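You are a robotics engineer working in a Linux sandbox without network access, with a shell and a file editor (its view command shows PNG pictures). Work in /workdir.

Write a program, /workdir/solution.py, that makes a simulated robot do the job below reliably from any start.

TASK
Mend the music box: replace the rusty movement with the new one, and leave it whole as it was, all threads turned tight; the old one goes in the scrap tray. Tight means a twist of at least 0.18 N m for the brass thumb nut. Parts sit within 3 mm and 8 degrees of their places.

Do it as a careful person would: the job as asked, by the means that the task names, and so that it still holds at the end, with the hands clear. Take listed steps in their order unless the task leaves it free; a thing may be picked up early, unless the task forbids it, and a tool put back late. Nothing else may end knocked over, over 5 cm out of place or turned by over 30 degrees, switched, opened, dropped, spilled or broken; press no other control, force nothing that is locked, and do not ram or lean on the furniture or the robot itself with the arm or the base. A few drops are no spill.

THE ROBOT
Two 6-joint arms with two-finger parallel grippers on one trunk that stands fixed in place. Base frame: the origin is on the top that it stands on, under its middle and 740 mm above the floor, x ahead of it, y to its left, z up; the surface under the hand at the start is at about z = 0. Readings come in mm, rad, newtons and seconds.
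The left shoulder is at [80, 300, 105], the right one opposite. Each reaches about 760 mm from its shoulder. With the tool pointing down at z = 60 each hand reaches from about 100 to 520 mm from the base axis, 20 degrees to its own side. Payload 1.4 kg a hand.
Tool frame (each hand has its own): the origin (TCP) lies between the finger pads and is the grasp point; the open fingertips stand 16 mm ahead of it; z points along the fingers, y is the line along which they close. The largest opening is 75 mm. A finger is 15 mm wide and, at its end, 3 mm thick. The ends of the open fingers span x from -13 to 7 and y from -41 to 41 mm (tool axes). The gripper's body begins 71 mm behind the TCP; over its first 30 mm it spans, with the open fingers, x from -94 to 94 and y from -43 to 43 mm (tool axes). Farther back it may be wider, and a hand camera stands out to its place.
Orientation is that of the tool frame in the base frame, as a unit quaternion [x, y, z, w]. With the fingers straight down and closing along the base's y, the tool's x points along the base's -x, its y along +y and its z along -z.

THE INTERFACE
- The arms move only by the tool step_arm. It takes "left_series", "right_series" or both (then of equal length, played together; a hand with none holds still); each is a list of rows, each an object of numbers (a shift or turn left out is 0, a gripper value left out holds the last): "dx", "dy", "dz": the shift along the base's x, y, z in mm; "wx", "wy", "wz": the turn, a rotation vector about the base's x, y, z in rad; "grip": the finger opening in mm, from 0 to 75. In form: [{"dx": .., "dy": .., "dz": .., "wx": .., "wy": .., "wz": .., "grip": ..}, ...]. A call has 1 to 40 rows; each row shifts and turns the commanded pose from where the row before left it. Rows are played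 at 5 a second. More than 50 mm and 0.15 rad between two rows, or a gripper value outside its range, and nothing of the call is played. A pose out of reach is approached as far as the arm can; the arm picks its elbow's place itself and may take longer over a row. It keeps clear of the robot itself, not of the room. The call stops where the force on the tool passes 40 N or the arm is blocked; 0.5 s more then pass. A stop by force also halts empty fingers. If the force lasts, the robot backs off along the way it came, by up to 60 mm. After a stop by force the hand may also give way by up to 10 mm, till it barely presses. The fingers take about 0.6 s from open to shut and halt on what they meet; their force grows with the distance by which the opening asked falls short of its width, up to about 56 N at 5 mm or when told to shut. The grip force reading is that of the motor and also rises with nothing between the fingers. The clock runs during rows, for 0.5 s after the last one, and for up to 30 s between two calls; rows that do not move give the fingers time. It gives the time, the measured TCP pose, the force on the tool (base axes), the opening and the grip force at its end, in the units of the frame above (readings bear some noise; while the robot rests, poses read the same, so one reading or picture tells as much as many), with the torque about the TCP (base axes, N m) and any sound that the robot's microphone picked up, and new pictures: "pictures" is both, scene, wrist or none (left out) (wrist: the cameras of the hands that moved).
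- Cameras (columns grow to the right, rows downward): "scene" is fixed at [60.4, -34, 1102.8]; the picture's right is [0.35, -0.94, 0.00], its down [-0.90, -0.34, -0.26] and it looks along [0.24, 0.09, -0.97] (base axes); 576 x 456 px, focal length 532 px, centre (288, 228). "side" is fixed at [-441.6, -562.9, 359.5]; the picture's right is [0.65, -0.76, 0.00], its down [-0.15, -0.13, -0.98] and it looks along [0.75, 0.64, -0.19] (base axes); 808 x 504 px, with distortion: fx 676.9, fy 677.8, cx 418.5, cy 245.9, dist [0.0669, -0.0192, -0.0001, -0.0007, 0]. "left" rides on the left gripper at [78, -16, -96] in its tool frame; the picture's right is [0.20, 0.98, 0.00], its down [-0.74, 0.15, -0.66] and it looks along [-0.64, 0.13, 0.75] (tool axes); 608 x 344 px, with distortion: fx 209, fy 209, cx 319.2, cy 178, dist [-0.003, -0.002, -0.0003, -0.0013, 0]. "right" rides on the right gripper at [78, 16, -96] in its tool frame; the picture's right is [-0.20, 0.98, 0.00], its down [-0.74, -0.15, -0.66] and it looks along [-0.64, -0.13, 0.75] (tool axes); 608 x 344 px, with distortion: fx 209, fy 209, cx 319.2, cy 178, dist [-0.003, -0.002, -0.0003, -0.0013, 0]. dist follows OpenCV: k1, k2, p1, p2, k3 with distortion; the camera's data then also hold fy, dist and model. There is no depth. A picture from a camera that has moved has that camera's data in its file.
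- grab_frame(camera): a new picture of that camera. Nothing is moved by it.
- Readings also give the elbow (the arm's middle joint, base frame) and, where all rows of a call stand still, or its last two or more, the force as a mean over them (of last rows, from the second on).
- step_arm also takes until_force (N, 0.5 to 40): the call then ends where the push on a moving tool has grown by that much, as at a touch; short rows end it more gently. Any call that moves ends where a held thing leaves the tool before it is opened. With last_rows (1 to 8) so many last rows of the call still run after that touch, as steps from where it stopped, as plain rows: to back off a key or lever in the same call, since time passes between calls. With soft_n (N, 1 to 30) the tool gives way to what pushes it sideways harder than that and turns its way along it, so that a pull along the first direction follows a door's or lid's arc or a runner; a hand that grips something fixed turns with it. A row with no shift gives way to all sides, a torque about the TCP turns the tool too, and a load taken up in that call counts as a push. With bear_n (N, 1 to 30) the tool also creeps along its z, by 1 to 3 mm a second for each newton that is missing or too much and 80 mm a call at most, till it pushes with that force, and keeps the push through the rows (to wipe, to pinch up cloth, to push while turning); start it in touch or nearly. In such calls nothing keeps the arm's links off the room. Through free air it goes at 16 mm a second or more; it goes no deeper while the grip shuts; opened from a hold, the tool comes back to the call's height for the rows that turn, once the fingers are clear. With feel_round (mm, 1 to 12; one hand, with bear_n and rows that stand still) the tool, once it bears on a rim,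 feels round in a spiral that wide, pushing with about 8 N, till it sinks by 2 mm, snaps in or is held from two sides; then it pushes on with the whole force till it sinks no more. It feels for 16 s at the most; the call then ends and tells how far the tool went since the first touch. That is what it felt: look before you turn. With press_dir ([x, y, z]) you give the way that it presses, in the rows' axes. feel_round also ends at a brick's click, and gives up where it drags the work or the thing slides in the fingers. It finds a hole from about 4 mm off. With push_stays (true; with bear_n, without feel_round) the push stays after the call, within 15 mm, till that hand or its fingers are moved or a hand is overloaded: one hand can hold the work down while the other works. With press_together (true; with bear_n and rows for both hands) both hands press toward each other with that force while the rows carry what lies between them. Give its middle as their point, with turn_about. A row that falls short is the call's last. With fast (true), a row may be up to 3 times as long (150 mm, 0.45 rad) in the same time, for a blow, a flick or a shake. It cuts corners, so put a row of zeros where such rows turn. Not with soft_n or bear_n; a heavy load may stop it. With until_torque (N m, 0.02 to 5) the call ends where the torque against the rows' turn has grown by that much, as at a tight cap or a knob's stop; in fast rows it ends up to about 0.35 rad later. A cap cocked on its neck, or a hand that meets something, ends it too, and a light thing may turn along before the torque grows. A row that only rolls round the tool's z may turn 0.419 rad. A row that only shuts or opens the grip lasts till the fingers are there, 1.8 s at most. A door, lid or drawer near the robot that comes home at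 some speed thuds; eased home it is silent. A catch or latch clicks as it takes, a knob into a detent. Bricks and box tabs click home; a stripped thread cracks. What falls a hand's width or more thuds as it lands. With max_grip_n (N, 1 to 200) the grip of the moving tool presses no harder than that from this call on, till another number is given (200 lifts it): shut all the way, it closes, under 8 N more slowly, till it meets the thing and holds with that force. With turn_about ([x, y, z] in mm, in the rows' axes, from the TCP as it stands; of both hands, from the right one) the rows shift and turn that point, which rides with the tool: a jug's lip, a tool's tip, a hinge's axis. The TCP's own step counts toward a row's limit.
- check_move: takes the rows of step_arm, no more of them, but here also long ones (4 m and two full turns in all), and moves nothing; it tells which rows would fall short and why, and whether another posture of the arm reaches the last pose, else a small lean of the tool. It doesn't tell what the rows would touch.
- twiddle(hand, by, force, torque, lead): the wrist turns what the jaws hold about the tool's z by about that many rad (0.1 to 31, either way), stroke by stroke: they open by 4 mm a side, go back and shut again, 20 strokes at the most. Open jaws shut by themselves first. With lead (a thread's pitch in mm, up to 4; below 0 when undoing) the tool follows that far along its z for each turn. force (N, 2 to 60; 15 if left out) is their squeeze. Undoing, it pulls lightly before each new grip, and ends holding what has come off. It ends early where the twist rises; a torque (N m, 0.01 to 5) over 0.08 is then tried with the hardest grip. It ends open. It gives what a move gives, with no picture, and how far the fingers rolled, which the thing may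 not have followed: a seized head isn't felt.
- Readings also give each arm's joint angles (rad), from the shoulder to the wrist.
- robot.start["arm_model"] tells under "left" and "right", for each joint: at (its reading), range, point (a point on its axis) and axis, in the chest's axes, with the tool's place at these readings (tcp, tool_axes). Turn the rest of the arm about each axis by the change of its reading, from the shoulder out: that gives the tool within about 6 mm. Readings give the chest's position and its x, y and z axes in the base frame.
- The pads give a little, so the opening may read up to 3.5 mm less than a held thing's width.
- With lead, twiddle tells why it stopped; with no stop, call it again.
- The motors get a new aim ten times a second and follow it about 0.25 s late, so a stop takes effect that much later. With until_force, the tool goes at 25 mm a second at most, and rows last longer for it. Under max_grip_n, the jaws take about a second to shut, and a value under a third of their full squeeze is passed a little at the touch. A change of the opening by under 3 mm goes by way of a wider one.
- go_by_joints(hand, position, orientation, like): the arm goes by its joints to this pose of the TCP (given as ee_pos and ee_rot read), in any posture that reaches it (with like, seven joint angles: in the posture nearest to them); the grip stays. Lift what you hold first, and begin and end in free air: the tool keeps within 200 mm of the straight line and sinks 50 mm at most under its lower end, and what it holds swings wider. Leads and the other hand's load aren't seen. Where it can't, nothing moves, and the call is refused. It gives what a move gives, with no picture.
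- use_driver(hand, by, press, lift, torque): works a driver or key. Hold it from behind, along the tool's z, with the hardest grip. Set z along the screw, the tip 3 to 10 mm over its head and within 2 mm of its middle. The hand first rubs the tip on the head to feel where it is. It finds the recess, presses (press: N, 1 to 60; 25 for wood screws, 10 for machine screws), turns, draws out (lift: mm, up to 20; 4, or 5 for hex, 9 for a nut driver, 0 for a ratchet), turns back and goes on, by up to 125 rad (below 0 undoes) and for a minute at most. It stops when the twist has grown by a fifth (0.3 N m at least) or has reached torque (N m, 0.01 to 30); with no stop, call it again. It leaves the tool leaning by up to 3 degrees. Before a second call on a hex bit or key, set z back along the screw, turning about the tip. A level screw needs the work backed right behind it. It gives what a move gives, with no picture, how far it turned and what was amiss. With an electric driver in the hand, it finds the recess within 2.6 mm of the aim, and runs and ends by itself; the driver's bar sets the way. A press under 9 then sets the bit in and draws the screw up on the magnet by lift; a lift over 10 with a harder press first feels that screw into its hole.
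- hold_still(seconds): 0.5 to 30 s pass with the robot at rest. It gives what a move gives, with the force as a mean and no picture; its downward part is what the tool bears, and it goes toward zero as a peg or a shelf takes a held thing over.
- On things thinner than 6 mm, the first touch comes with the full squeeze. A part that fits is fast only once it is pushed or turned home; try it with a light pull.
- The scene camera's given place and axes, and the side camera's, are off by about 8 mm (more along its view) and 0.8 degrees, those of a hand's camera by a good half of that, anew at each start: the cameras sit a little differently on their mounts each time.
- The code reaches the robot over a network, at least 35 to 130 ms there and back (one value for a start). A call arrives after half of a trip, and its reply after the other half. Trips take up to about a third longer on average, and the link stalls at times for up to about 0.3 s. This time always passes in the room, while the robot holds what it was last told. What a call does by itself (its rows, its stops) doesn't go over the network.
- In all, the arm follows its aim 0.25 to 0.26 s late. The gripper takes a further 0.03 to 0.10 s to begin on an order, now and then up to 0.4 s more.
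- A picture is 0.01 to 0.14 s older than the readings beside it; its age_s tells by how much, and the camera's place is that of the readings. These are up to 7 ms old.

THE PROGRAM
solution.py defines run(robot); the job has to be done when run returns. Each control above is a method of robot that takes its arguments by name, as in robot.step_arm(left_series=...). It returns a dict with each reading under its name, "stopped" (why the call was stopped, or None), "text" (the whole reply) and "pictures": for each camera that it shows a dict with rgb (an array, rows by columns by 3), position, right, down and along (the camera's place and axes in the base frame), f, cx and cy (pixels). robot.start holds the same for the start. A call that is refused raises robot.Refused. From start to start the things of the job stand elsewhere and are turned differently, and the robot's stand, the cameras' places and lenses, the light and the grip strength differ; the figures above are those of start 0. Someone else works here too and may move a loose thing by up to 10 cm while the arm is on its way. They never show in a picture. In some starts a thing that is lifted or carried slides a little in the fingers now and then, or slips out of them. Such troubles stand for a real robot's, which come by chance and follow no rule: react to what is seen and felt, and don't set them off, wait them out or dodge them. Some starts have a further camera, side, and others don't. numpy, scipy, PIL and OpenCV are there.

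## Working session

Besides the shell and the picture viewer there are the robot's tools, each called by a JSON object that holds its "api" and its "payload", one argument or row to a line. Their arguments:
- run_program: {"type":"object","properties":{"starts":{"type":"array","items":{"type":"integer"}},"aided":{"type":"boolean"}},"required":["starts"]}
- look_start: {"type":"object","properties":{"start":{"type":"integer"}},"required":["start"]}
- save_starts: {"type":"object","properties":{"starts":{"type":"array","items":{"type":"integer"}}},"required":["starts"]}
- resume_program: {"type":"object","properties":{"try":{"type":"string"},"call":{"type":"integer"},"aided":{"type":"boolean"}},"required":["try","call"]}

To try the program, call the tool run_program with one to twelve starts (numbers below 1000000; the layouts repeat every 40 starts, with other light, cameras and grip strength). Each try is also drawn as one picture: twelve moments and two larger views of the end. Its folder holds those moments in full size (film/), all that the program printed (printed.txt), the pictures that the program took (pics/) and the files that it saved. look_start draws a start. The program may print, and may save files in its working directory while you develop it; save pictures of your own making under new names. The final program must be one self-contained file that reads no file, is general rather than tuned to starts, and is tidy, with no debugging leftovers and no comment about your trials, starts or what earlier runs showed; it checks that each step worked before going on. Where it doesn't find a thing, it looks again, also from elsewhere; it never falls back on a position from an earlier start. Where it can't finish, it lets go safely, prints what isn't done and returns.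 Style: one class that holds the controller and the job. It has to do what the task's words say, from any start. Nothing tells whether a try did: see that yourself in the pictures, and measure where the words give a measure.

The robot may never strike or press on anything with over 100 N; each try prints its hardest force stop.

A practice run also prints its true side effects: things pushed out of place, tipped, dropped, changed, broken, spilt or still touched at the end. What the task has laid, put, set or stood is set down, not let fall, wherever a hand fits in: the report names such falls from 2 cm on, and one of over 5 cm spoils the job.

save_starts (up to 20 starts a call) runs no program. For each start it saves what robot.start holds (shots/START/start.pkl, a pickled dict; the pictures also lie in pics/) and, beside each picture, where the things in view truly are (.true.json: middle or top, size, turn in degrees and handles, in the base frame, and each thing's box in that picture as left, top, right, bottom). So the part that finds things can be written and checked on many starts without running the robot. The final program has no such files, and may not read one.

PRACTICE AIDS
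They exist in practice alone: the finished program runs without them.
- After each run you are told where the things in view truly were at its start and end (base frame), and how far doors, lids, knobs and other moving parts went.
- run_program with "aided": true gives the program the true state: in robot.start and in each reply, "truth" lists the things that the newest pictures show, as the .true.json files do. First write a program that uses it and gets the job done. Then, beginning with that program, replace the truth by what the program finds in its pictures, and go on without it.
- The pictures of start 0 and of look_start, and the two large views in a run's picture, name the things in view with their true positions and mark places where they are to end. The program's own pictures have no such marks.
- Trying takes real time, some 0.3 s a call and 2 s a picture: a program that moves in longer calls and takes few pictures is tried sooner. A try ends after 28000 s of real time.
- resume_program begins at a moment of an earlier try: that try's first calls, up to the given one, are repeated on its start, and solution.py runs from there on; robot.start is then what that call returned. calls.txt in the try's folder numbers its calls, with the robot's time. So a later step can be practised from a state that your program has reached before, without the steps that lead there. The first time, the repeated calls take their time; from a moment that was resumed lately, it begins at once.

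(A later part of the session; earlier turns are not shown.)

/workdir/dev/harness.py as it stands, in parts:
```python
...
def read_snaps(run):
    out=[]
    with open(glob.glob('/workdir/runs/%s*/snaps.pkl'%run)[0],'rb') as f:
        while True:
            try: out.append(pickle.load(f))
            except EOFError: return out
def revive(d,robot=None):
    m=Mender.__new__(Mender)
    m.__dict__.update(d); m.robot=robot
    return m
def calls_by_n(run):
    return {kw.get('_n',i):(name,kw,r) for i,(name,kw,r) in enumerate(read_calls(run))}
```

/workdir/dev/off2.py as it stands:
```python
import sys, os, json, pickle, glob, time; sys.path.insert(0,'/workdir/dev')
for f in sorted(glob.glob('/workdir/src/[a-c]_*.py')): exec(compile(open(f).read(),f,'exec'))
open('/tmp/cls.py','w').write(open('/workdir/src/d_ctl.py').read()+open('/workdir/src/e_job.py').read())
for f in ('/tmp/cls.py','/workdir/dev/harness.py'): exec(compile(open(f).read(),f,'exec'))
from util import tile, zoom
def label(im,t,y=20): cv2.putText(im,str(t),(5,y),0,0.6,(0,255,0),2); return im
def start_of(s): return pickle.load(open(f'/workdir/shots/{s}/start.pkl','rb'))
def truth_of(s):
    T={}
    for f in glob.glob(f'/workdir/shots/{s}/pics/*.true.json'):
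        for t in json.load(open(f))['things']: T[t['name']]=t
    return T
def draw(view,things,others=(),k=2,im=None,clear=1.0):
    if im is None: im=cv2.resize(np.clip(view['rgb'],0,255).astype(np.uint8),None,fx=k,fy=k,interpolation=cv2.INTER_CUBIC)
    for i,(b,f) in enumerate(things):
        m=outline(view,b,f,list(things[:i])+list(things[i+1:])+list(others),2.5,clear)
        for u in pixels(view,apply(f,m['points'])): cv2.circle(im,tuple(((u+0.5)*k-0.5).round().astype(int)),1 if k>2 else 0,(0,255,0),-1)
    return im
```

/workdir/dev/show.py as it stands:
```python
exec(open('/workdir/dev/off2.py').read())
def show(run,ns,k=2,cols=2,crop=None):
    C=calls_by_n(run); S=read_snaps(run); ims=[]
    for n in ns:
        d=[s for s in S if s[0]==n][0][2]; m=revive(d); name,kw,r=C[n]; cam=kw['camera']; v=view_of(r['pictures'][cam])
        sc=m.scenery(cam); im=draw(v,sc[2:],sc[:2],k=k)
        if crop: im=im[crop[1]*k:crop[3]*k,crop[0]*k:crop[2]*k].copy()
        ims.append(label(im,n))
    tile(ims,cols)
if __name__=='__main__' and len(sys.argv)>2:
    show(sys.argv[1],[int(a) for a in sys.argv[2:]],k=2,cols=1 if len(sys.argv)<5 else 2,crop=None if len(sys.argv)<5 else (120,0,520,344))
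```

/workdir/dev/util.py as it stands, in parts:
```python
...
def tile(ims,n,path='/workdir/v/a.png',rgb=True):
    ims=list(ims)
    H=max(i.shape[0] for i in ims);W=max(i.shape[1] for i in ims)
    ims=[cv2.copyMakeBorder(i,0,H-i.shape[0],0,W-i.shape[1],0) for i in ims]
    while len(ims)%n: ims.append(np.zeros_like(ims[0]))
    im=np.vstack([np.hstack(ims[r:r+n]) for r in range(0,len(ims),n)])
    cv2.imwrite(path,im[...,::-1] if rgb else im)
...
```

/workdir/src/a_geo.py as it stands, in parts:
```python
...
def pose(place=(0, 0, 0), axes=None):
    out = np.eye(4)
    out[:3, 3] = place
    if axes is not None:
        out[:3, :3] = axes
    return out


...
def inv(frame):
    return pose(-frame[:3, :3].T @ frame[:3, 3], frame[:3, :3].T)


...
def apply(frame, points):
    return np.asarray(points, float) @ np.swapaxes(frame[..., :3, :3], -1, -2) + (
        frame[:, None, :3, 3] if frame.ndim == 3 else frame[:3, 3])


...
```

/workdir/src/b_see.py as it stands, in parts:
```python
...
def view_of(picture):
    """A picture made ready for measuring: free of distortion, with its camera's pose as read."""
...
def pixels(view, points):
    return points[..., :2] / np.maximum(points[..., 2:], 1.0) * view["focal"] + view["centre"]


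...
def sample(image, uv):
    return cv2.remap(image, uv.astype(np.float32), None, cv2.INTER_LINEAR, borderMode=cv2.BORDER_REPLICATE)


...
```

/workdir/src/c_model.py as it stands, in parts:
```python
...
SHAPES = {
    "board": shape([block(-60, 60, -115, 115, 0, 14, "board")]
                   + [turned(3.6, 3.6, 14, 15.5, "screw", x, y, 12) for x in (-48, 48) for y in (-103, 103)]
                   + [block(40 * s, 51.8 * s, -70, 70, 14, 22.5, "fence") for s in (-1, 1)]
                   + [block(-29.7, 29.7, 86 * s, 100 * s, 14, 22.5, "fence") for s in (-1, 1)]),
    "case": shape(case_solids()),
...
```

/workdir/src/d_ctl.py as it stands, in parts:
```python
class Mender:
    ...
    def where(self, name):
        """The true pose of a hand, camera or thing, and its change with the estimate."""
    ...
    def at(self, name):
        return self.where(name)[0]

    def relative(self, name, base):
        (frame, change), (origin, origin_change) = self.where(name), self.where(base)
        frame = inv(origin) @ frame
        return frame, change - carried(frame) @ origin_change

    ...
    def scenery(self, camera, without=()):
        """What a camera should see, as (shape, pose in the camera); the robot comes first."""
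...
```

```bash
cd /workdir; cat /tmp/dry0.txt /tmp/dry1.txt; cat runs/015_start38/printed.txt | head -20; cat > dev/tr.sh <<'E'
#!/bin/bash
# usage: tr.sh run [from-step [to-step]]
awk -v a="${2:-0}" -v b="${3:-99}" '/^ +STEP/{s=$2} s>=a && s<=b' /workdir/runs/$1*/trace.txt | grep -v "grab_frame" | sed "s/step_arm //; s/'left_series': /L/; s/'right_series': /R/; s/np.float64//g; s/'max_grip_n': /g/; s/'fast': True/fast/; s/; the commanded pose.*//" | cut -c1-${W:-230}
E
dev/tr.sh 015 4 | grep -v "fast\|g200\|g30}" | head -150
```

```text
0 t520 cpu8 (11, 'take off the dish') L con(334,349) L dis(334,424) L lef(409,349) L rig(259,349) L cov(259,474) L rus(320,-103) L l3.6 L l3.6 L
2 t551 cpu9 (7, 'find the things') L con(284,200) L dis(309,274) L lef(384,299) R rig(359,-250) L cov(309,374) R rus(267,-186) R L R r3.6 L l3.6 L
4 t543 cpu8 (-2, 'find the things') L con(334,200) L dis(334,275) L lef(259,200) R rig(359,-150) L cov(284,349) R rus(491,-212) L R r3.6 L l3.6 L
6 t549 cpu13 (11, 'take off the dish') L con(334,299) L dis(409,324) L lef(334,374) L rig(259,324) L cov(209,150) L rus(209,0) R rus(428,-137) L l3.6 L l3.6 L
8 t575 cpu13 (11, 'take off the dish') L con(334,250) L dis(409,275) L lef(334,324) L rig(259,250) L cov(334,399) L rus(209,0) R rus(441,-144) L l3.6 L l3.6 L
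10 t556 cpu9 (11, 'take off the dish') L con(284,200) L dis(309,274) L lef(334,349) R rig(284,-150) L cov(284,424) R rus(389,-193) L R r3.6 L l3.6 L
12 t538 cpu8 (4, 'fit the right nut') R con(209,-150) R dis(334,-374) L lef(334,150) R rig(259,-424) R cov(159,-75) R rus(422,-249) [r168 l0.0] [r168 l0.0] R r3.6 L l3.6 R
14 t531 cpu8 (-9, 'find the things') L con(309,250) L dis(309,324) L lef(284,399) L rig(359,399) L cov(234,474) R rus(391,-166) L l3.6 L l3.6 L
16 t560 cpu10 (11, 'take off the dish') L con(284,250) L dis(259,324) L lef(284,424) L rig(359,449) L cov(209,474) R rus(351,-156) L l3.6 L l3.6 L
18 t560 cpu13 (11, 'take off the dish') L con(334,299) L dis(409,324) L lef(334,374) L rig(259,299) L cov(259,424) L rus(159,-24) R rus(420,-66) L l3.6 L l3.6 L
20 t551 cpu9 (11, 'take off the dish') L con(284,250) L dis(284,324) L lef(259,424) L rig(309,474) L cov(184,499) R rus(422,-120) R L l3.6 L l3.6 L
22 t564 cpu12 (11, 'take off the dish') L con(334,250) L dis(409,275) L lef(334,324) L rig(259,250) L cov(334,399) L rus(209,0) R rus(420,-159) L l3.6 L l3.6 L
24 t515 cpu8 (11, 'take off the dish') R con(309,-374) R dis(384,-374) L lef(284,150) R rig(159,-125) R cov(109,124) R rus(371,-248) R r3.6 L l3.6 R
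26 t532 cpu8 (8, 'find the things') L con(309,299) L dis(309,374) L lef(384,299) L rig(384,399) L cov(259,449) L rus(255,-59) L l3.6 L l3.6 L
28 t595 cpu15 (11, 'take off the dish') L con(334,250) L dis(409,275) L lef(334,324) L rig(259,250) L cov(334,399) L rus(209,0) R rus(424,-145) R new(209,-25) L l3.6 L l3.6 L
30 t505 cpu9 (11, 'take off the dish') R con(309,-349) R dis(384,-349) L lef(284,150) R rig(409,-100) R cov(259,-424) R rus(367,-222) [r112 l0.0] [r112 l0.0] R r3.6 L l3.6 R
32 t539 cpu9 (11, 'take off the dish') L con(309,150) L dis(284,225) L lef(309,299) L rig(359,349) L cov(284,399) R rus(283,-237) R L l3.6 L l3.6 L
34 t558 cpu14 (11, 'take off the dish') L con(334,250) L dis(334,325) L lef(409,250) L rig(259,250) L cov(384,399) L rus(209,0) R rus(410,-194) L l3.6 L l3.6 L
36 t567 cpu14 (11, 'take off the dish') L con(334,349) L dis(334,424) L lef(409,349) L rig(259,349) L cov(259,474) L rus(259,-24) R rus(429,-83) L l3.6 L l3.6 L
38 t540 cpu10 (6, 'find the things') L con(259,399) L dis(234,474) L lef(159,499) L rig(184,-124) L cov(284,549) L rus(359,-57) [r173 l0.0] [r173 l0.0] L l3.6 L l3.6 L
1 t554 cpu14 (11, 'take off the dish') L con(309,299) L dis(384,299) L lef(309,374) L rig(384,399) L cov(284,449) L rus(159,0) R rus(356,-147) L l3.6 L l3.6 L
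3 t566 cpu14 (11, 'take off the dish') L con(334,250) L dis(409,275) L lef(334,324) L rig(259,250) L cov(334,399) L rus(209,75) R rus(413,-133) L l3.6 L l3.6 L
5 t559 cpu8 (2, 'find the things') L con(284,200) L dis(309,274) L lef(384,299) R rig(309,-299) L cov(309,374) R rus(312,-183) L R r3.6 L l3.6 L
7 t549 cpu9 (11, 'take off the dish') L con(334,200) L dis(334,275) L lef(259,200) R rig(309,-275) L cov(384,349) R rus(424,-172) R L R r3.6 L l3.6 L
9 t526 cpu9 (7, 'fit the right nut') R con(309,-324) R dis(209,-150) L lef(334,150) R rig(359,-374) R cov(234,-424) R rus(432,-240) [r151 l0.0] [r151 l0.0] R r3.6 L l3.6 R
11 t566 cpu14 (11, 'take off the dish') L con(334,299) L dis(409,324) L lef(334,374) L rig(259,324) L cov(209,150) L rus(184,0) R rus(434,-129) R new(209,0) L l3.6 L l3.6 L
13 t549 cpu8 (-12, 'find the things') L con(284,200) L dis(309,274) L lef(334,349) R rig(309,-150) L cov(284,424) R rus(431,-189) L R r3.6 L l3.6 L
15 t551 cpu8 (11, 'take off the dish') L con(309,150) L dis(284,225) L lef(309,299) L rig(284,374) L cov(359,424) R rus(191,-232) L l3.6 L l3.6 L
17 t615 cpu14 (-4, 'find the things') L con(259,324) L dis(259,449) L lef(184,499) L rig(334,499) L cov(109,549) L rus(109,25) R rus(347,-138) [r137 l0.0] [r137 l0.0] L l3.6 L l3.6 L
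19 t546 cpu9 (11, 'take off the dish') L con(284,250) L dis(284,324) L lef(284,424) L rig(234,474) L cov(334,499) R rus(275,-148) L l3.6 L l3.6 L
21 t527 cpu8 (7, 'find the things') L con(309,299) L dis(309,374) L lef(284,449) L rig(359,449) L cov(209,474) L rus(377,-83) L l3.6 L l3.6 L
23 t535 cpu9 (6, 'fit the right nut') R con(284,-325) R dis(309,-399) L lef(334,150) R rig(384,-424) R cov(209,-50) R rus(410,-277) [r156 l0.0] [r156 l0.0] R r3.6 L l3.6 R
25 t567 cpu13 (11, 'take off the dish') L con(309,299) L dis(309,374) L lef(259,449) L rig(334,449) L cov(184,499) L rus(109,25) R rus(372,-127) [r175 l0.0] [r175 l0.0] L l3.6 L l3.6 L
27 t560 cpu13 (11, 'take off the dish') L con(334,299) L dis(409,324) L lef(334,374) L rig(259,324) L cov(259,424) L rus(209,25) R rus(486,-116) L l3.6 L l3.6 L
29 t519 cpu9 (10, 'fit the right nut') R con(309,-325) R dis(209,-150) L lef(334,150) R rig(384,-349) R cov(334,-424) R rus(430,-229) [r184 l0.0] [r184 l0.0] R r3.6 L l3.6 R
31 t547 cpu10 (11, 'take off the dish') L con(284,250) L dis(284,324) L lef(284,424) L rig(234,474) L cov(309,524) R rus(333,-140) L l3.6 L l3.6 L
33 t509 cpu9 (11, 'take off the dish') L con(309,150) L dis(309,225) L lef(284,299) L rig(284,374) L cov(259,449) L rus(364,-68) L l3.6 L l3.6 L
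35 t537 cpu9 (11, 'take off the dish') L con(309,250) L dis(384,275) L lef(309,324) L rig(409,175) L cov(384,374) R rus(360,-194) L l3.6 L l3.6 L
37 t532 cpu9 (11, 'take off the dish') L con(334,200) L dis(334,275) L lef(259,200) R rig(334,-275) L cov(384,349) R rus(429,-181) R L R r3.6 L l3.6 L
39 t569 cpu9 (5, 'fit the right nut') R con(309,-325) R dis(334,-399) L lef(334,150) R rig(259,-374) R cov(159,124) R rus(432,-267) R r3.6 L l3.6 R
FAILED fit the new movement
    STEP 4 take off the right nut call 102 t 222.3 real 219 cpu 3
    swing ('left', (-2.5997732436362617), (1.0002267563637361))
    swing ('left', (-2.5997732436362617), (1.0002267563637361))
103 {L40} t 231.4 [260.7, 228.2, 125.2] F [-3.1, 1.4, -2.9] T [-0.01, 0.0, 0.07] g 39.6 0.0 
104 {L22} t 236.4 [244.2, 110.4, 101.1] F [0.1, 0.4, 1.5] T [0.0, 0.01, -0.03] g 39.6 0.1 
    look board 0.55 case 0.32 rusty 0.39 cover 0.50 Rnut 0.35 | tool [  1.2 -68.1 101.5]
106 {L6} t 238.7 [243.8, 112.6, 81.8] F [0.3, 0.1, 1.9] T [0.02, 0.02, -0.02] g 39.6 0.0 
    look board 0.58 case 0.39 rusty 0.47 cover 0.55 Rnut 0.41 | tool [  0.8 -66.   82.2]
    truth Rnut [([255.0, 352.0, 7.0], 91.0, 0, 0.0), ([241.0, 113.0, 69.0], -89.0, 0, 62.0)] est [242.8 109.1  62.3] 0 board [242.5 176.2]
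    settled [1.28 0.65 0.25]
    look board 0.47 case 0.52 cover 0.66 Rnut 0.30 | tool [  0.2 -68.5  88.8] held [  1.8 -66.5  68.3] in hand [-2.5 -0.2 20.5] tilt 0.6
    truth Rnut [([255.0, 352.0, 7.0], 91.0, 0, 0.0), ([241.0, 113.0, 78.0], 92.0, 1, 70.0)] est [244.  109.8  68.6] 0 board [242.5 176.1]
155 {L4} t 343.7 [239.6, 114.3, 97.3] F [-0.5, -0.2, -2.0] T [-0.05, 0.01, -0.03] g 24.8 27.8 
    look board 0.47 case 0.68 cover 0.65 Rnut 0.41 | tool [ -0.8 -67.4  98.5] held [  0.8 -65.2  78.4] in hand [-2.7  0.  20.1] tilt 0.7
    truth Rnut [([255.0, 352.0, 7.0], 91.0, 0, 0.0), ([240.0, 114.0, 87.0], 92.0, 1, 80.0)] est [243.  111.2  78.6] 0 board [242.5 176.1]
157 {L3} t 345.3 [239.4, 114.6, 106.9] F [-1.9, 0.7, -2.0] T [-0.01, 0.01, -0.04] g 24.8 27.8 
    free spot [160. 500.   0.] 0.00
158 {L27} t 351.5 [148.6, 499.0, 35.0] F [0.3, 0.6, 0.9] T [0.0, 0.02, 0.0] g 24.8 28.2 
    look Rnut 0.43 | tool [-89.6 323.1  36.5] held [-88.2 325.8  16.6] in hand [-2.8  0.1 19.9] tilt 0.7
    truth Rnut [([255.0, 352.0, 7.0], 91.0, 0, 0.0), ([152.0, 504.0, 23.0], 92.0, 1, 16.0)] est [155.7 502.3  15.5] 0 board [242.5 176.1]
160 {L7} t 353.7 [151.0, 497.8, 18.8] F [-0.9, 2.0, 6.3] T [-0.02, -0.06, -0.04] g 24.8 28.0 
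162 {L4} t 356.2 [149.4, 495.4, 40.6] F [-0.8, -0.1, -2.0] T [0.06, -0.01, -0.04] g 38.5 0.0 
    look Rnut 0.42 | tool [-88.6 319.5  42.2]
    truth Rnut [([255.0, 352.0, 7.0], 91.0, 0, 0.0), ([153.0, 503.0, 7.0], 92.0, 0, 0.0)] est [157.  500.9  -0. ] 0 board [242.4 176. ]
    STEP 5 take off the cover call 163 t 356.2 real 456 cpu 6
    choose cover left yaw -1.56 lean 0.00
    choose cover left yaw -1.56 lean 0.00
164 {L40} t 365.2 [252.0, 198.4, 137.9] F [1.6, -1.4, 0.8] T [-0.04, 0.0, 0.0] g 74.5 0.1 
165 {L8} t 367.4 [242.9, 177.7, 89.9] F [1.0, 0.7, 2.4] T [0.02, 0.02, -0.02] g 74.5 0.1 
    look board 0.57 case 0.30 rusty 0.48 cover 0.75 | tool [-0.8 -2.  90.2]
167 {L5} t 369.4 [243.0, 179.6, 72.7] F [-0.5, 0.2, 1.8] T [0.04, 0.03, 0.02] g 74.5 0.1 
    look board 0.51 case 0.28 rusty 0.43 cover 0.71 | tool [-0.6 -0.8 73.3]
    truth cover [([240.0, 180.0, 58.0], -89.0, 0, 54.0)] est [242.1 176.3  54.1] 1 board [242.4 175.9]
    settled [1.05 0.63 0.35]
169 {L2, g25} t 371.9 [242.7, 179.5, 72.6] F [0.6, -0.5, 0.4] T [0.0, 0.02, 0.05] g 57.5 23.4 
170 {L9} t 374.2 [242.9, 179.8, 119.2] F [-1.1, 0.1, -2.7] T [-0.01, -0.04, 0.03] g 57.5 23.2 
    look board 0.50 cover 0.73 | tool [ -0.7  -0.7 119.8] held [ -0.6   0.2 101.1] in hand [ 0.9  0.1 18.7] tilt 0.2
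    truth cover [([239.0, 180.0, 104.0], -89.0, 0, 100.0)] est [241.7 176.5 101.1] 0 board [242.4 175.9]
    free spot [235. 550.   0.] -1.96
172 {L40} t 383.3 [285.8, 428.5, 166.7] F [-2.7, -3.0, -2.7] T [-0.01, 0.01, -0.03] g 57.5 23.2 
173 {L23} t 388.5 [226.7, 547.3, 31.8] F [-0.2, -0.8, 1.5] T [-0.03, 0.03, 0.01] g 57.5 23.9 
    look cover 0.90 | tool [-12.4 374.4  34.7] held [-11.6 374.   15.9] in hand [ 1.   0.2 18.8] tilt 0.4
    truth cover [([229.0, 553.0, 18.0], 159.0, 1, 13.0)] est [232.7 550.   14.7] -112 board [242.4 175.9]
175 {L7} t 390.6 [227.8, 547.6, 17.7] F [-1.1, 1.3, 5.9] T [0.15, 0.07, 0.1] g 57.5 23.6 
177 {L3} t 392.8 [227.0, 546.8, 34.6] F [-0.2, 0.4, -2.2] T [0.04, -0.05, -0.02] g 71.5 0.1 
    look cover 0.76 | tool [-11.8 373.2  37.1]
    truth cover [([230.0, 553.0, 4.0], 158.0, 0, 0.0)] est [233.8 549.6   0. ] -112 board [242.3 175.9]
    STEP 6 scrap the rusty movement call 178 t 392.8 real 502 cpu 8
    choose rusty movement left yaw -0.25 lean 0.00
    choose rusty movement left yaw -0.25 lean 0.00
179 {L40} t 402.6 [244.6, 180.4, 170.8] F [3.2, -2.1, 2.5] T [0.02, -0.03, 0.02] g 33.5 0.0 
180 {L6} t 404.4 [243.3, 180.0, 123.4] F [1.2, -1.4, 1.4] T [-0.02, 0.06, 0.0] g 33.5 0.1 
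    look board 0.55 case 0.38 rusty 0.17 | tool [  1.8  -1.5 124.3]
182 {L12} t 407.9 [240.9, 182.4, 62.7] F [-0.3, 0.2, 0.3] T [0.01, 0.05, 0.02] g 33.5 0.0 
    look board 0.40 case 0.33 rusty 0.16 | tool [-0.7  0.8 63.6]
    truth rusty [([240.0, 167.0, 59.0], -89.0, 0, 22.0)] est [242.7 163.4  22.1] -89 board [242.3 175.9]
    settled [ 1.36 -0.43  0.33]
184 {L2, g35} t 412.2 [240.4, 182.5, 62.8] F [-2.5, 0.9, -0.3] T [-0.07, -0.01, -0.08] g 11.1 28.9 
185 {L8} t 414.4 [240.6, 182.5, 99.6] F [-0.3, -0.4, -2.4] T [-0.06, 0.0, -0.02] g 11.1 35.3 
    look board 0.42 case 0.42 rusty 0.25 | tool [ -0.6   0.5 100.3] held [  1.2 -12.3  58.7] in hand [ -5.3 -12.   41.6] tilt 0.1
    truth rusty [([241.0, 168.0, 96.0], -89.0, 0, 58.0)] est [243.5 163.8  58.7] -89 board [242.3 175.9]
187 {L23} t 420.3 [345.9, -46.4, 85.7] F [0.6, -1.4, -0.1] T [-0.02, 0.06, -0.03] g 11.1 34.8 
    look board 0.39 case 0.35 rusty 0.16 | tool [ 106.5 -228.5   86.7] held [ 119.6 -230.4   45.2] in hand [ -5.3 -12.1  41.5] tilt 0.4
    truth rusty [([360.0, -49.0, 81.0], -16.0, 0, 44.0)] est [360.7 -54.7  46.1] -17 board [242.3 176.1]
    spot left tray True [361. -64.   0.] 74
189 {L5} t 422.7 [347.7, -57.5, 59.0] F [1.0, -0.3, 0.2] T [0.02, 0.03, -0.03] g 11.1 34.8 
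    look board 0.35 case 0.35 rusty 0.15 | tool [ 108.4 -239.7   59.7] held [ 121.5 -241.2   18.2] in hand [ -5.3 -12.1  41.5] tilt 0.4
    truth rusty [([362.0, -60.0, 54.0], -16.0, 1, 17.0)] est [362.4 -65.8  19.3] -16 board [242.2 176. ]
191 {L7} t 425.1 [347.6, -56.5, 45.3] F [4.0, -3.1, 3.9] T [0.14, 0.03, -0.02] g 10.9 35.3 
193 {L7} t 428.3 [348.6, -55.7, 104.1] F [-3.5, 4.4, -1.8] T [0.01, 0.0, -0.04] g 24.9 0.0 
    look board 0.38 case 0.41 rusty 0.16 | tool [ 108.5 -238.3  104.4]
    truth rusty [([361.0, -59.0, 41.0], -16.0, 0, 4.0)] est [363.2 -64.3   4. ] -16 board [242.3 176.2]
    STEP 7 fit the new movement call 194 t 428.3 real 549 cpu 12
195 check_move {L8} every row is in reach
    choose new movement left yaw -2.64 lean 0.00
196 check_move {L8} every row is in reach
    choose new movement left yaw -2.64 lean 0.00
197 {L32} t 436.6 [133.7, 139.0, 114.1] F [0.4, -0.7, 2.0] T [0.03, 0.01, -0.01] g 33.9 0.1 
    look board 0.50 case 0.40 | tool [-111.1  -38.9  113.6]
    spot left new movement True [117. 140.   0.] 163
    spot left new movement True [118. 140.  -0.] 164
199 {L40} t 447.9 [216.6, 406.6, 149.4] F [-1.8, -2.5, -1.4] T [0.01, 0.03, -0.04] g 33.9 0.1 
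200 {L8} t 450.1 [178.8, 457.7, 148.9] F [-1.6, -2.4, -3.6] T [0.0, 0.09, -0.02] g 33.9 0.1 
    spot scene new movement True [118. 140.  -0.] 164
202 check_move {L9} every row is in reach
    choose new movement left yaw -2.64 lean 0.00
203 check_move {L9} every row is in reach
    choose new movement left yaw -2.64 lean 0.00
204 {L40} t 461.9 [162.1, 155.1, 150.3] F [0.4, -0.3, 1.2] T [-0.04, 0.03, 0.04] g 33.9 0.1 
205 {L9} t 464.3 [131.2, 138.0, 115.0] F [1.7, -2.2, 0.7] T [0.02, 0.01, 0.02] g 33.9 0.1 
    look board 0.52 case 0.42 | tool [-113.6  -40.   114.7]
    spot left new movement True [117. 140.  -0.] 163
    spot left new movement True [117. 140.  -0.] 163
207 {L40} t 475.7 [215.6, 408.9, 151.7] F [-1.6, -2.3, -1.8] T [0.01, 0.07, -0.05] g 33.9 0.0 
208 {L8} t 477.9 [178.7, 458.6, 149.9] F [-1.8, -2.1, -1.6] T [0.0, 0.04, -0.03] g 33.9 0.0 
    spot scene new movement True [118. 140.   0.] 164
210 check_move {L9} every row is in reach
    choose new movement left yaw -2.63 lean 0.00
211 check_move {L9} every row is in reach
    choose new movement left yaw -2.63 lean 0.00
212 {L40} t 489.6 [162.6, 155.6, 152.3] F [1.6, -1.1, 1.7] T [-0.02, 0.02, -0.02] g 33.9 0.1 
213 {L9} t 492.0 [132.2, 136.6, 116.4] F [-0.2, -2.1, 1.4] T [0.03, 0.0, 0.01] g 33.9 0.1 
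    look board 0.51 case 0.43 | tool [-112.3  -41.3  116.2]
    spot left new movement True [117. 140.  -0.] 163
    spot left new movement True [117. 140.   0.] 162
215 {L40} t 503.5 [217.2, 407.2, 151.2] F [-2.0, -1.6, -1.5] T [0.02, 0.04, -0.05] g 33.9 0.0 
216 {L8} t 505.7 [179.4, 457.9, 151.0] F [-1.1, -1.6, -2.0] T [0.01, 0.07, -0.04] g 33.9 0.1 
    spot scene new movement True [118. 140.  -0.] 164
218 check_move {L9} every row is in reach
    choose new movement left yaw -2.63 lean 0.00
219 check_move {L9} every row is in reach
    choose new movement left yaw -2.63 lean 0.00
220 {L40} t 517.4 [163.6, 157.4, 151.1] F [1.3, -2.0, 2.8] T [0.03, 0.0, 0.05] g 33.9 0.0 
221 {L9} t 519.8 [133.0, 137.3, 116.5] F [0.7, -2.1, 0.9] T [0.05, 0.02, 0.05] g 33.9 0.0 
    look board 0.51 case 0.41 | tool [-111.9  -40.5  116.4]
    spot left new movement True [117. 140.   0.] 164
    spot left new movement True [117. 140.   0.] 164
223 {L40} t 531.0 [217.4, 408.9, 150.9] F [-2.2, -0.3, -1.4] T [0.03, 0.02, -0.07] g 33.9 0.2 
224 {L8} t 533.2 [179.0, 459.1, 149.8] F [-0.9, -2.0, -1.6] T [0.0, 0.04, -0.01] g 33.9 0.1 
    spot scene new movement True [118. 140.  -0.] 165
226 check_move {L9} every row is in reach
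    choose new movement left yaw -2.62 lean 0.00
227 check_move {L9} every row is in reach
    choose new movement left yaw -2.62 lean 0.00
228 {L40} t 545.1 [161.6, 157.8, 149.9] F [0.5, 1.9, -1.0] T [-0.05, 0.0, 0.05] g 33.9 0.1 
229 {L9} t 547.4 [131.3, 139.3, 115.0] F [0.7, -1.6, 0.3] T [0.03, 0.01, 0.03] g 33.9 0.1 
    look board 0.49 case 0.37 | tool [-113.6  -38.7  115. ]
    spot left new movement True [117. 140.   0.] 163
    spot left new movement True [117. 140.  -0.] 162
231 {L40} t 558.7 [218.1, 409.9, 151.0] F [0.5, -0.2, -0.5] T [0.01, 0.09, 0.0] g 33.9 0.1 
232 {L8} t 560.8 [179.0, 458.9, 150.6] F [-0.7, -2.0, -1.8] T [0.02, 0.05, -0.01] g 33.9 0.0 
    spot scene new movement True [118. 140.  -0.] 165
234 check_move {L9} every row is in reach
    choose new movement left yaw -2.62 lean 0.00
235 check_move {L9} every row is in reach
    choose new movement left yaw -2.62 lean 0.00
236 {L40} t 572.7 [163.0, 157.8, 150.6] F [0.8, -0.5, 0.9] T [0.01, 0.02, 0.01] g 33.9 0.0 
237 {L9} t 575.0 [132.5, 137.3, 113.6] F [0.4, -1.9, 1.1] T [0.04, 0.04, 0.09] g 33.9 0.1 
    look board 0.51 case 0.41 | tool [-112.6  -40.9  113.7]
    spot left new movement True [117. 140.   0.] 163
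    spot left new movement True [117. 139.  -0.] 162
239 {L40} t 586.5 [217.0, 408.7, 150.1] F [-2.2, -1.5, -2.2] T [-0.01, 0.07, -0.06] g 33.9 0.0 
240 {L8} t 588.6 [179.2, 459.3, 151.2] F [-1.2, -2.8, -1.4] T [0.01, 0.02, -0.02] g 33.9 0.0 
    spot scene new movement True [118. 140.   0.] 164
242 check_move {L9} every row is in reach
    choose new movement left yaw -2.64 lean 0.00
243 check_move {L9} every row is in reach
    choose new movement left yaw -2.64 lean 0.00
244 {L40} t 600.7 [162.3, 157.2, 151.5] F [0.5, 0.3, 1.3] T [-0.04, 0.0, 0.03] g 33.9 0.0 
245 {L9} t 603.0 [132.8, 139.0, 114.7] F [-0.9, -2.4, 1.7] T [0.03, -0.02, 0.05] g 33.9 0.0 
```

```bash
cd /workdir; export OMP_NUM_THREADS=1 OPENBLAS_NUM_THREADS=1; python3 - <<'E'
exec(open('/workdir/dev/show.py').read().split("if __name__")[0])
show('015',[181,183,186,190,198,206],k=3,cols=3,crop=(210,50,430,300))
E
```

```text
(no output)
```

View /workdir/v/a.png

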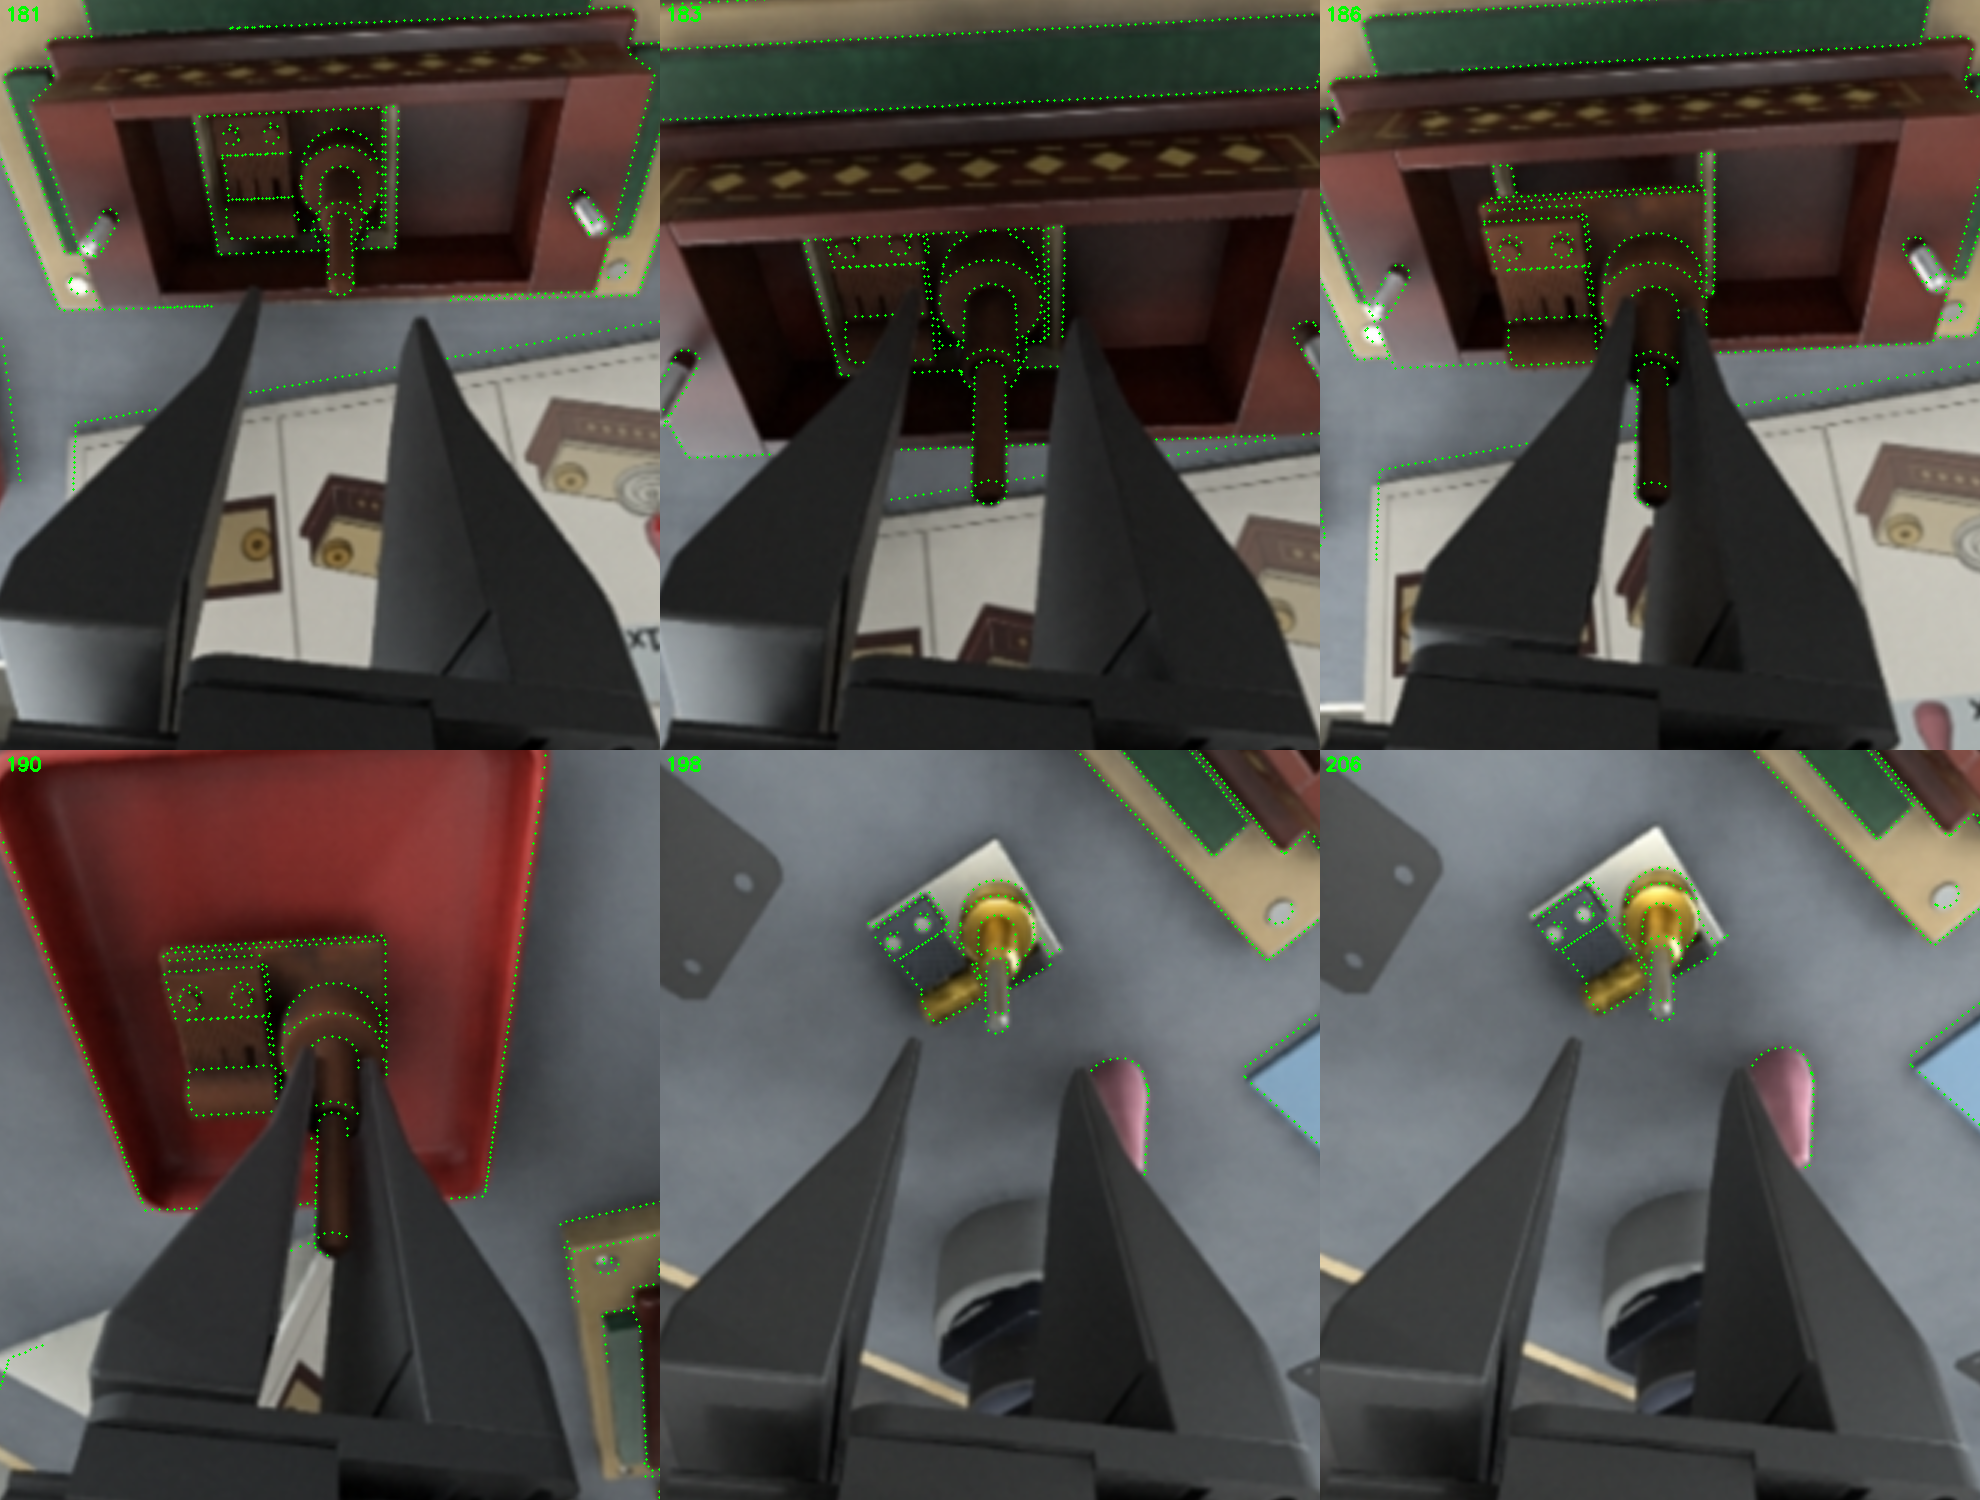

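```bash
cd /workdir; export OMP_NUM_THREADS=1 OPENBLAS_NUM_THREADS=1; python3 - <<'E'
exec(open('/workdir/dev/show.py').read().split("if __name__")[0])
ims=[]
for run,items in (('014_start38',[(30,'dish'),(32,'dish'),(35,'dish'),(37,'dish'),(41,'dish'),(19,'cone'),(24,'cone'),(28,'cone')]),('014_start1',[(29,'dish'),(31,'dish'),(34,'dish'),(36,'dish'),(40,'dish')]),('015',[(156,'right nut'),(159,'right nut'),(163,'right nut')])):
    C=calls_by_n(run); S=read_snaps(run)
    for n,name in items:
        ss=[s for s in S if s[0]==n and s[1]=='look']
        if not ss: print('no',run,n,[s[0] for s in S]); continue
        m=revive(ss[0][2]); cam=C[n][1]['camera']; v=view_of(C[n][2]['pictures'][cam]); sc=m.scenery(cam,[name]); f=m.relative(name,cam+' camera')[0]
        c=pixels(v,apply(f,(0,0,12))); k=4
        im=draw(v,[(SHAPES[name],f)],sc,k=k,clear=2.0); x,y=(c*k).astype(int)
        ims.append(label(im[max(y-220,0):y+220,x-220:x+220].copy(),n))
tile(ims,4)
E
```

```text
no 014_start1 29 [0, 2, 10, 12, 14, 16, 18, 22, 24, 28, 28, 30, 32, 35, 37, 41, 41, 43, 45, 89]
no 014_start1 31 [0, 2, 10, 12, 14, 16, 18, 22, 24, 28, 28, 30, 32, 35, 37, 41, 41, 43, 45, 89]
no 014_start1 34 [0, 2, 10, 12, 14, 16, 18, 22, 24, 28, 28, 30, 32, 35, 37, 41, 41, 43, 45, 89]
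no 014_start1 36 [0, 2, 10, 12, 14, 16, 18, 22, 24, 28, 28, 30, 32, 35, 37, 41, 41, 43, 45, 89]
no 014_start1 40 [0, 2, 10, 12, 14, 16, 18, 22, 24, 28, 28, 30, 32, 35, 37, 41, 41, 43, 45, 89]
```

View /workdir/v/a.png

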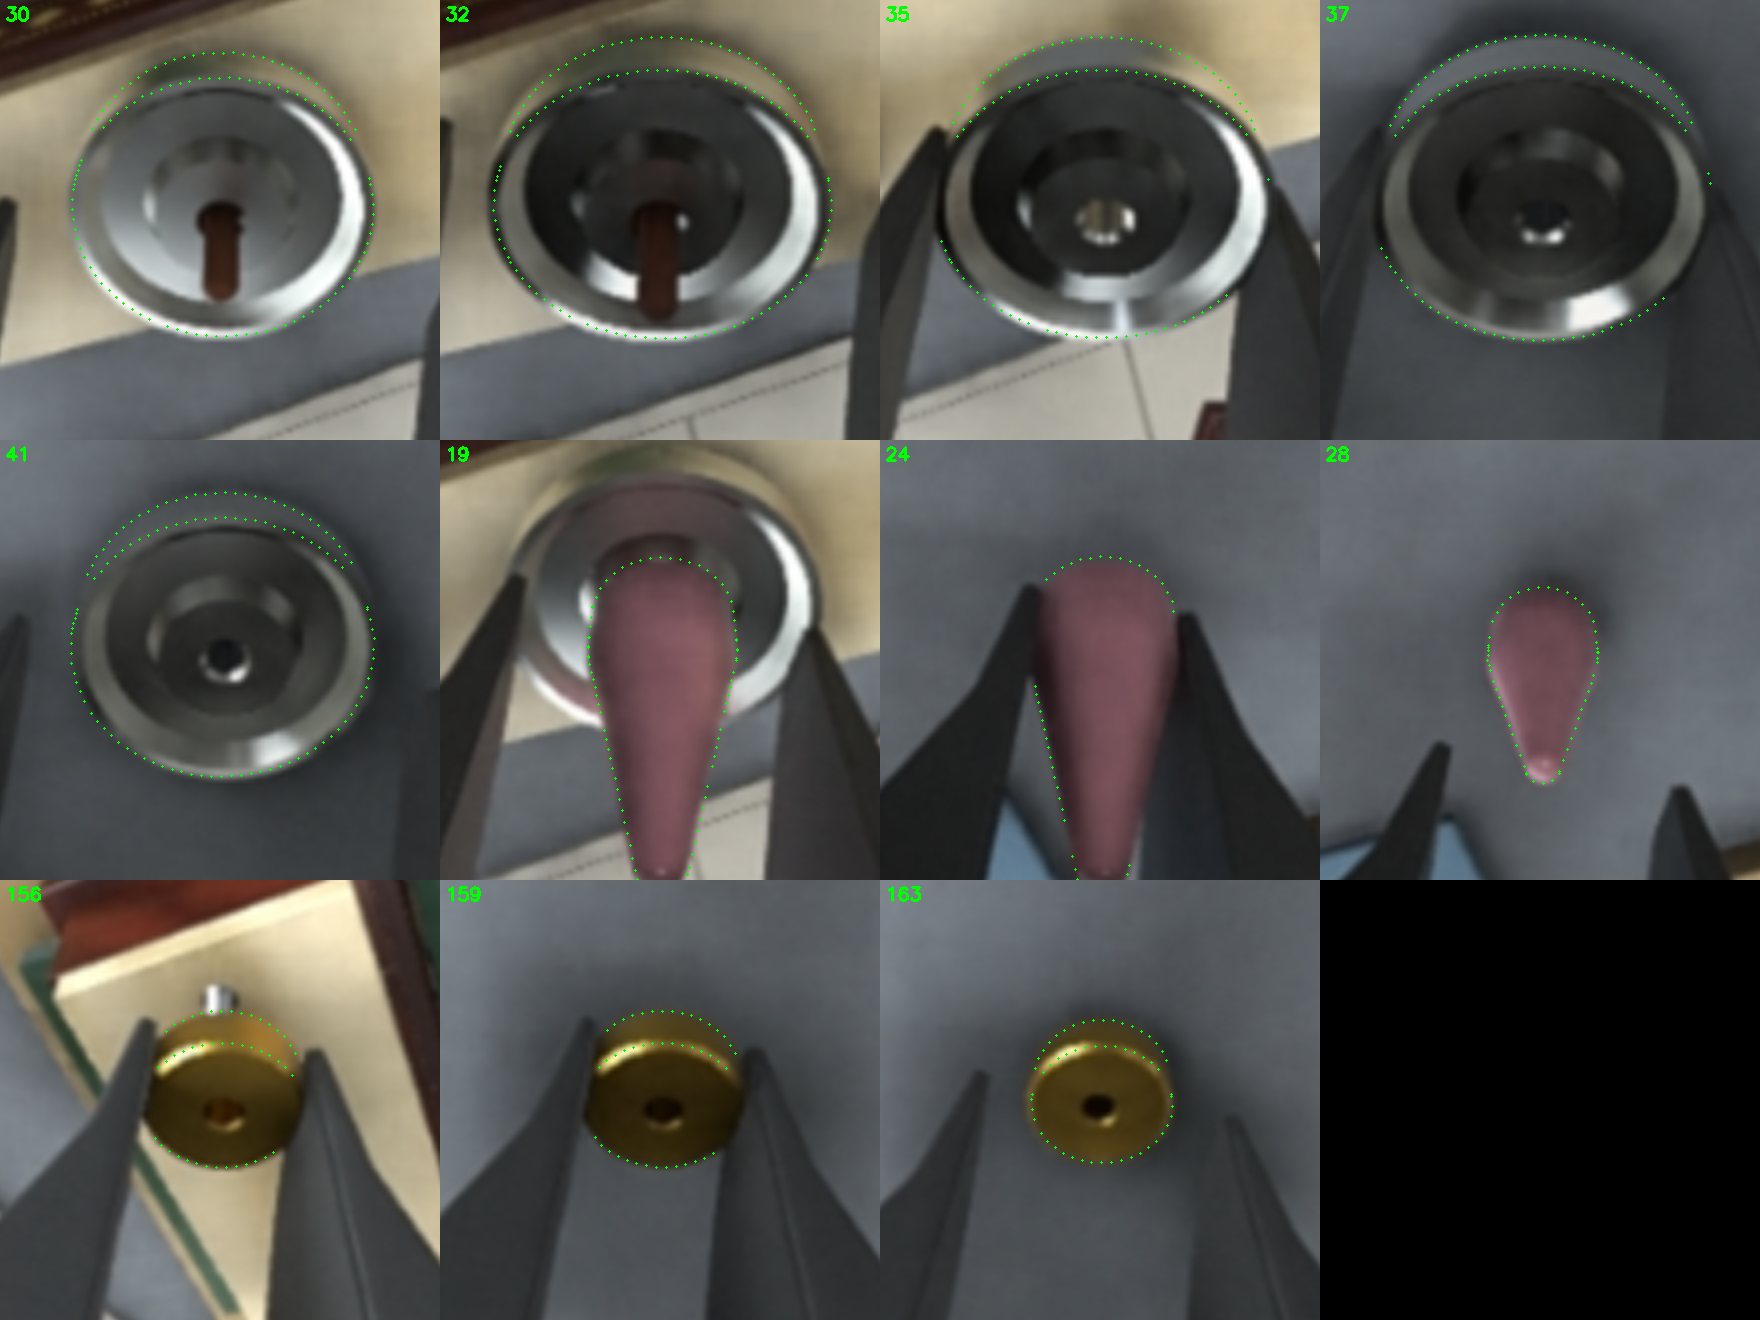

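```bash
cd /workdir; export OMP_NUM_THREADS=1 OPENBLAS_NUM_THREADS=1; python3 - <<'E'
exec(open('/workdir/dev/off2.py').read())
rs=np.arange(2,29,0.25); zs=np.arange(-1,15,0.25); tot=[]
for run,ns in (('014_start38',[30,32]),('014_start1',[30,32])):
    C=calls_by_n(run); S=read_snaps(run)
    for n in ns:
        m=revive([s for s in S if s[0]==n and s[1]=='look'][0][2]); v=view_of(C[n][2]['pictures']['left']); f=inv(m.at('left camera'))@m.at('dish')
        a=np.arange(0,6.28,0.05); out=np.zeros((len(zs),len(rs)))
        g=np.log(v['rgb'].mean(2)+20)
        for i,z in enumerate(zs):
            P=lambda d: pixels(v,apply(f,np.stack([np.outer(rs+d,np.cos(a)),np.outer(rs+d,np.sin(a)),np.full((len(rs),len(a)),z)],-1)))
            out[i]=np.tanh(np.abs(sample(g,P(0.5))-sample(g,P(-0.5)))/0.2).mean(1)
        tot.append(out)
ims=[cv2.resize(cv2.applyColorMap(np.clip(o[::-1]*300,0,255).astype(np.uint8),cv2.COLORMAP_JET)[...,::-1],None,fx=6,fy=6) for o in tot+[np.mean(tot,0)]]
tile(ims,2)
o=np.mean(tot,0)
from scipy.ndimage import maximum_filter
for i,j in zip(*np.where((o==maximum_filter(o,5))&(o>0.3))): print('r',rs[j],'z',zs[i],round(o[i,j],2))
E
```

```text
r 10.5 z 0.25 0.35
r 26.0 z 0.75 0.51
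r 6.25 z 3.0 0.3
r 13.5 z 5.5 0.36
r 22.75 z 5.5 0.67
r 22.0 z 7.25 0.67
r 28.5 z 7.25 0.53
r 14.25 z 7.75 0.43
r 2.75 z 9.25 0.58
r 26.5 z 10.25 0.72
r 25.5 z 11.75 0.71
r 4.0 z 12.0 0.64
r 12.0 z 12.0 0.43
r 27.0 z 12.25 0.7
r 17.5 z 14.0 0.39
```

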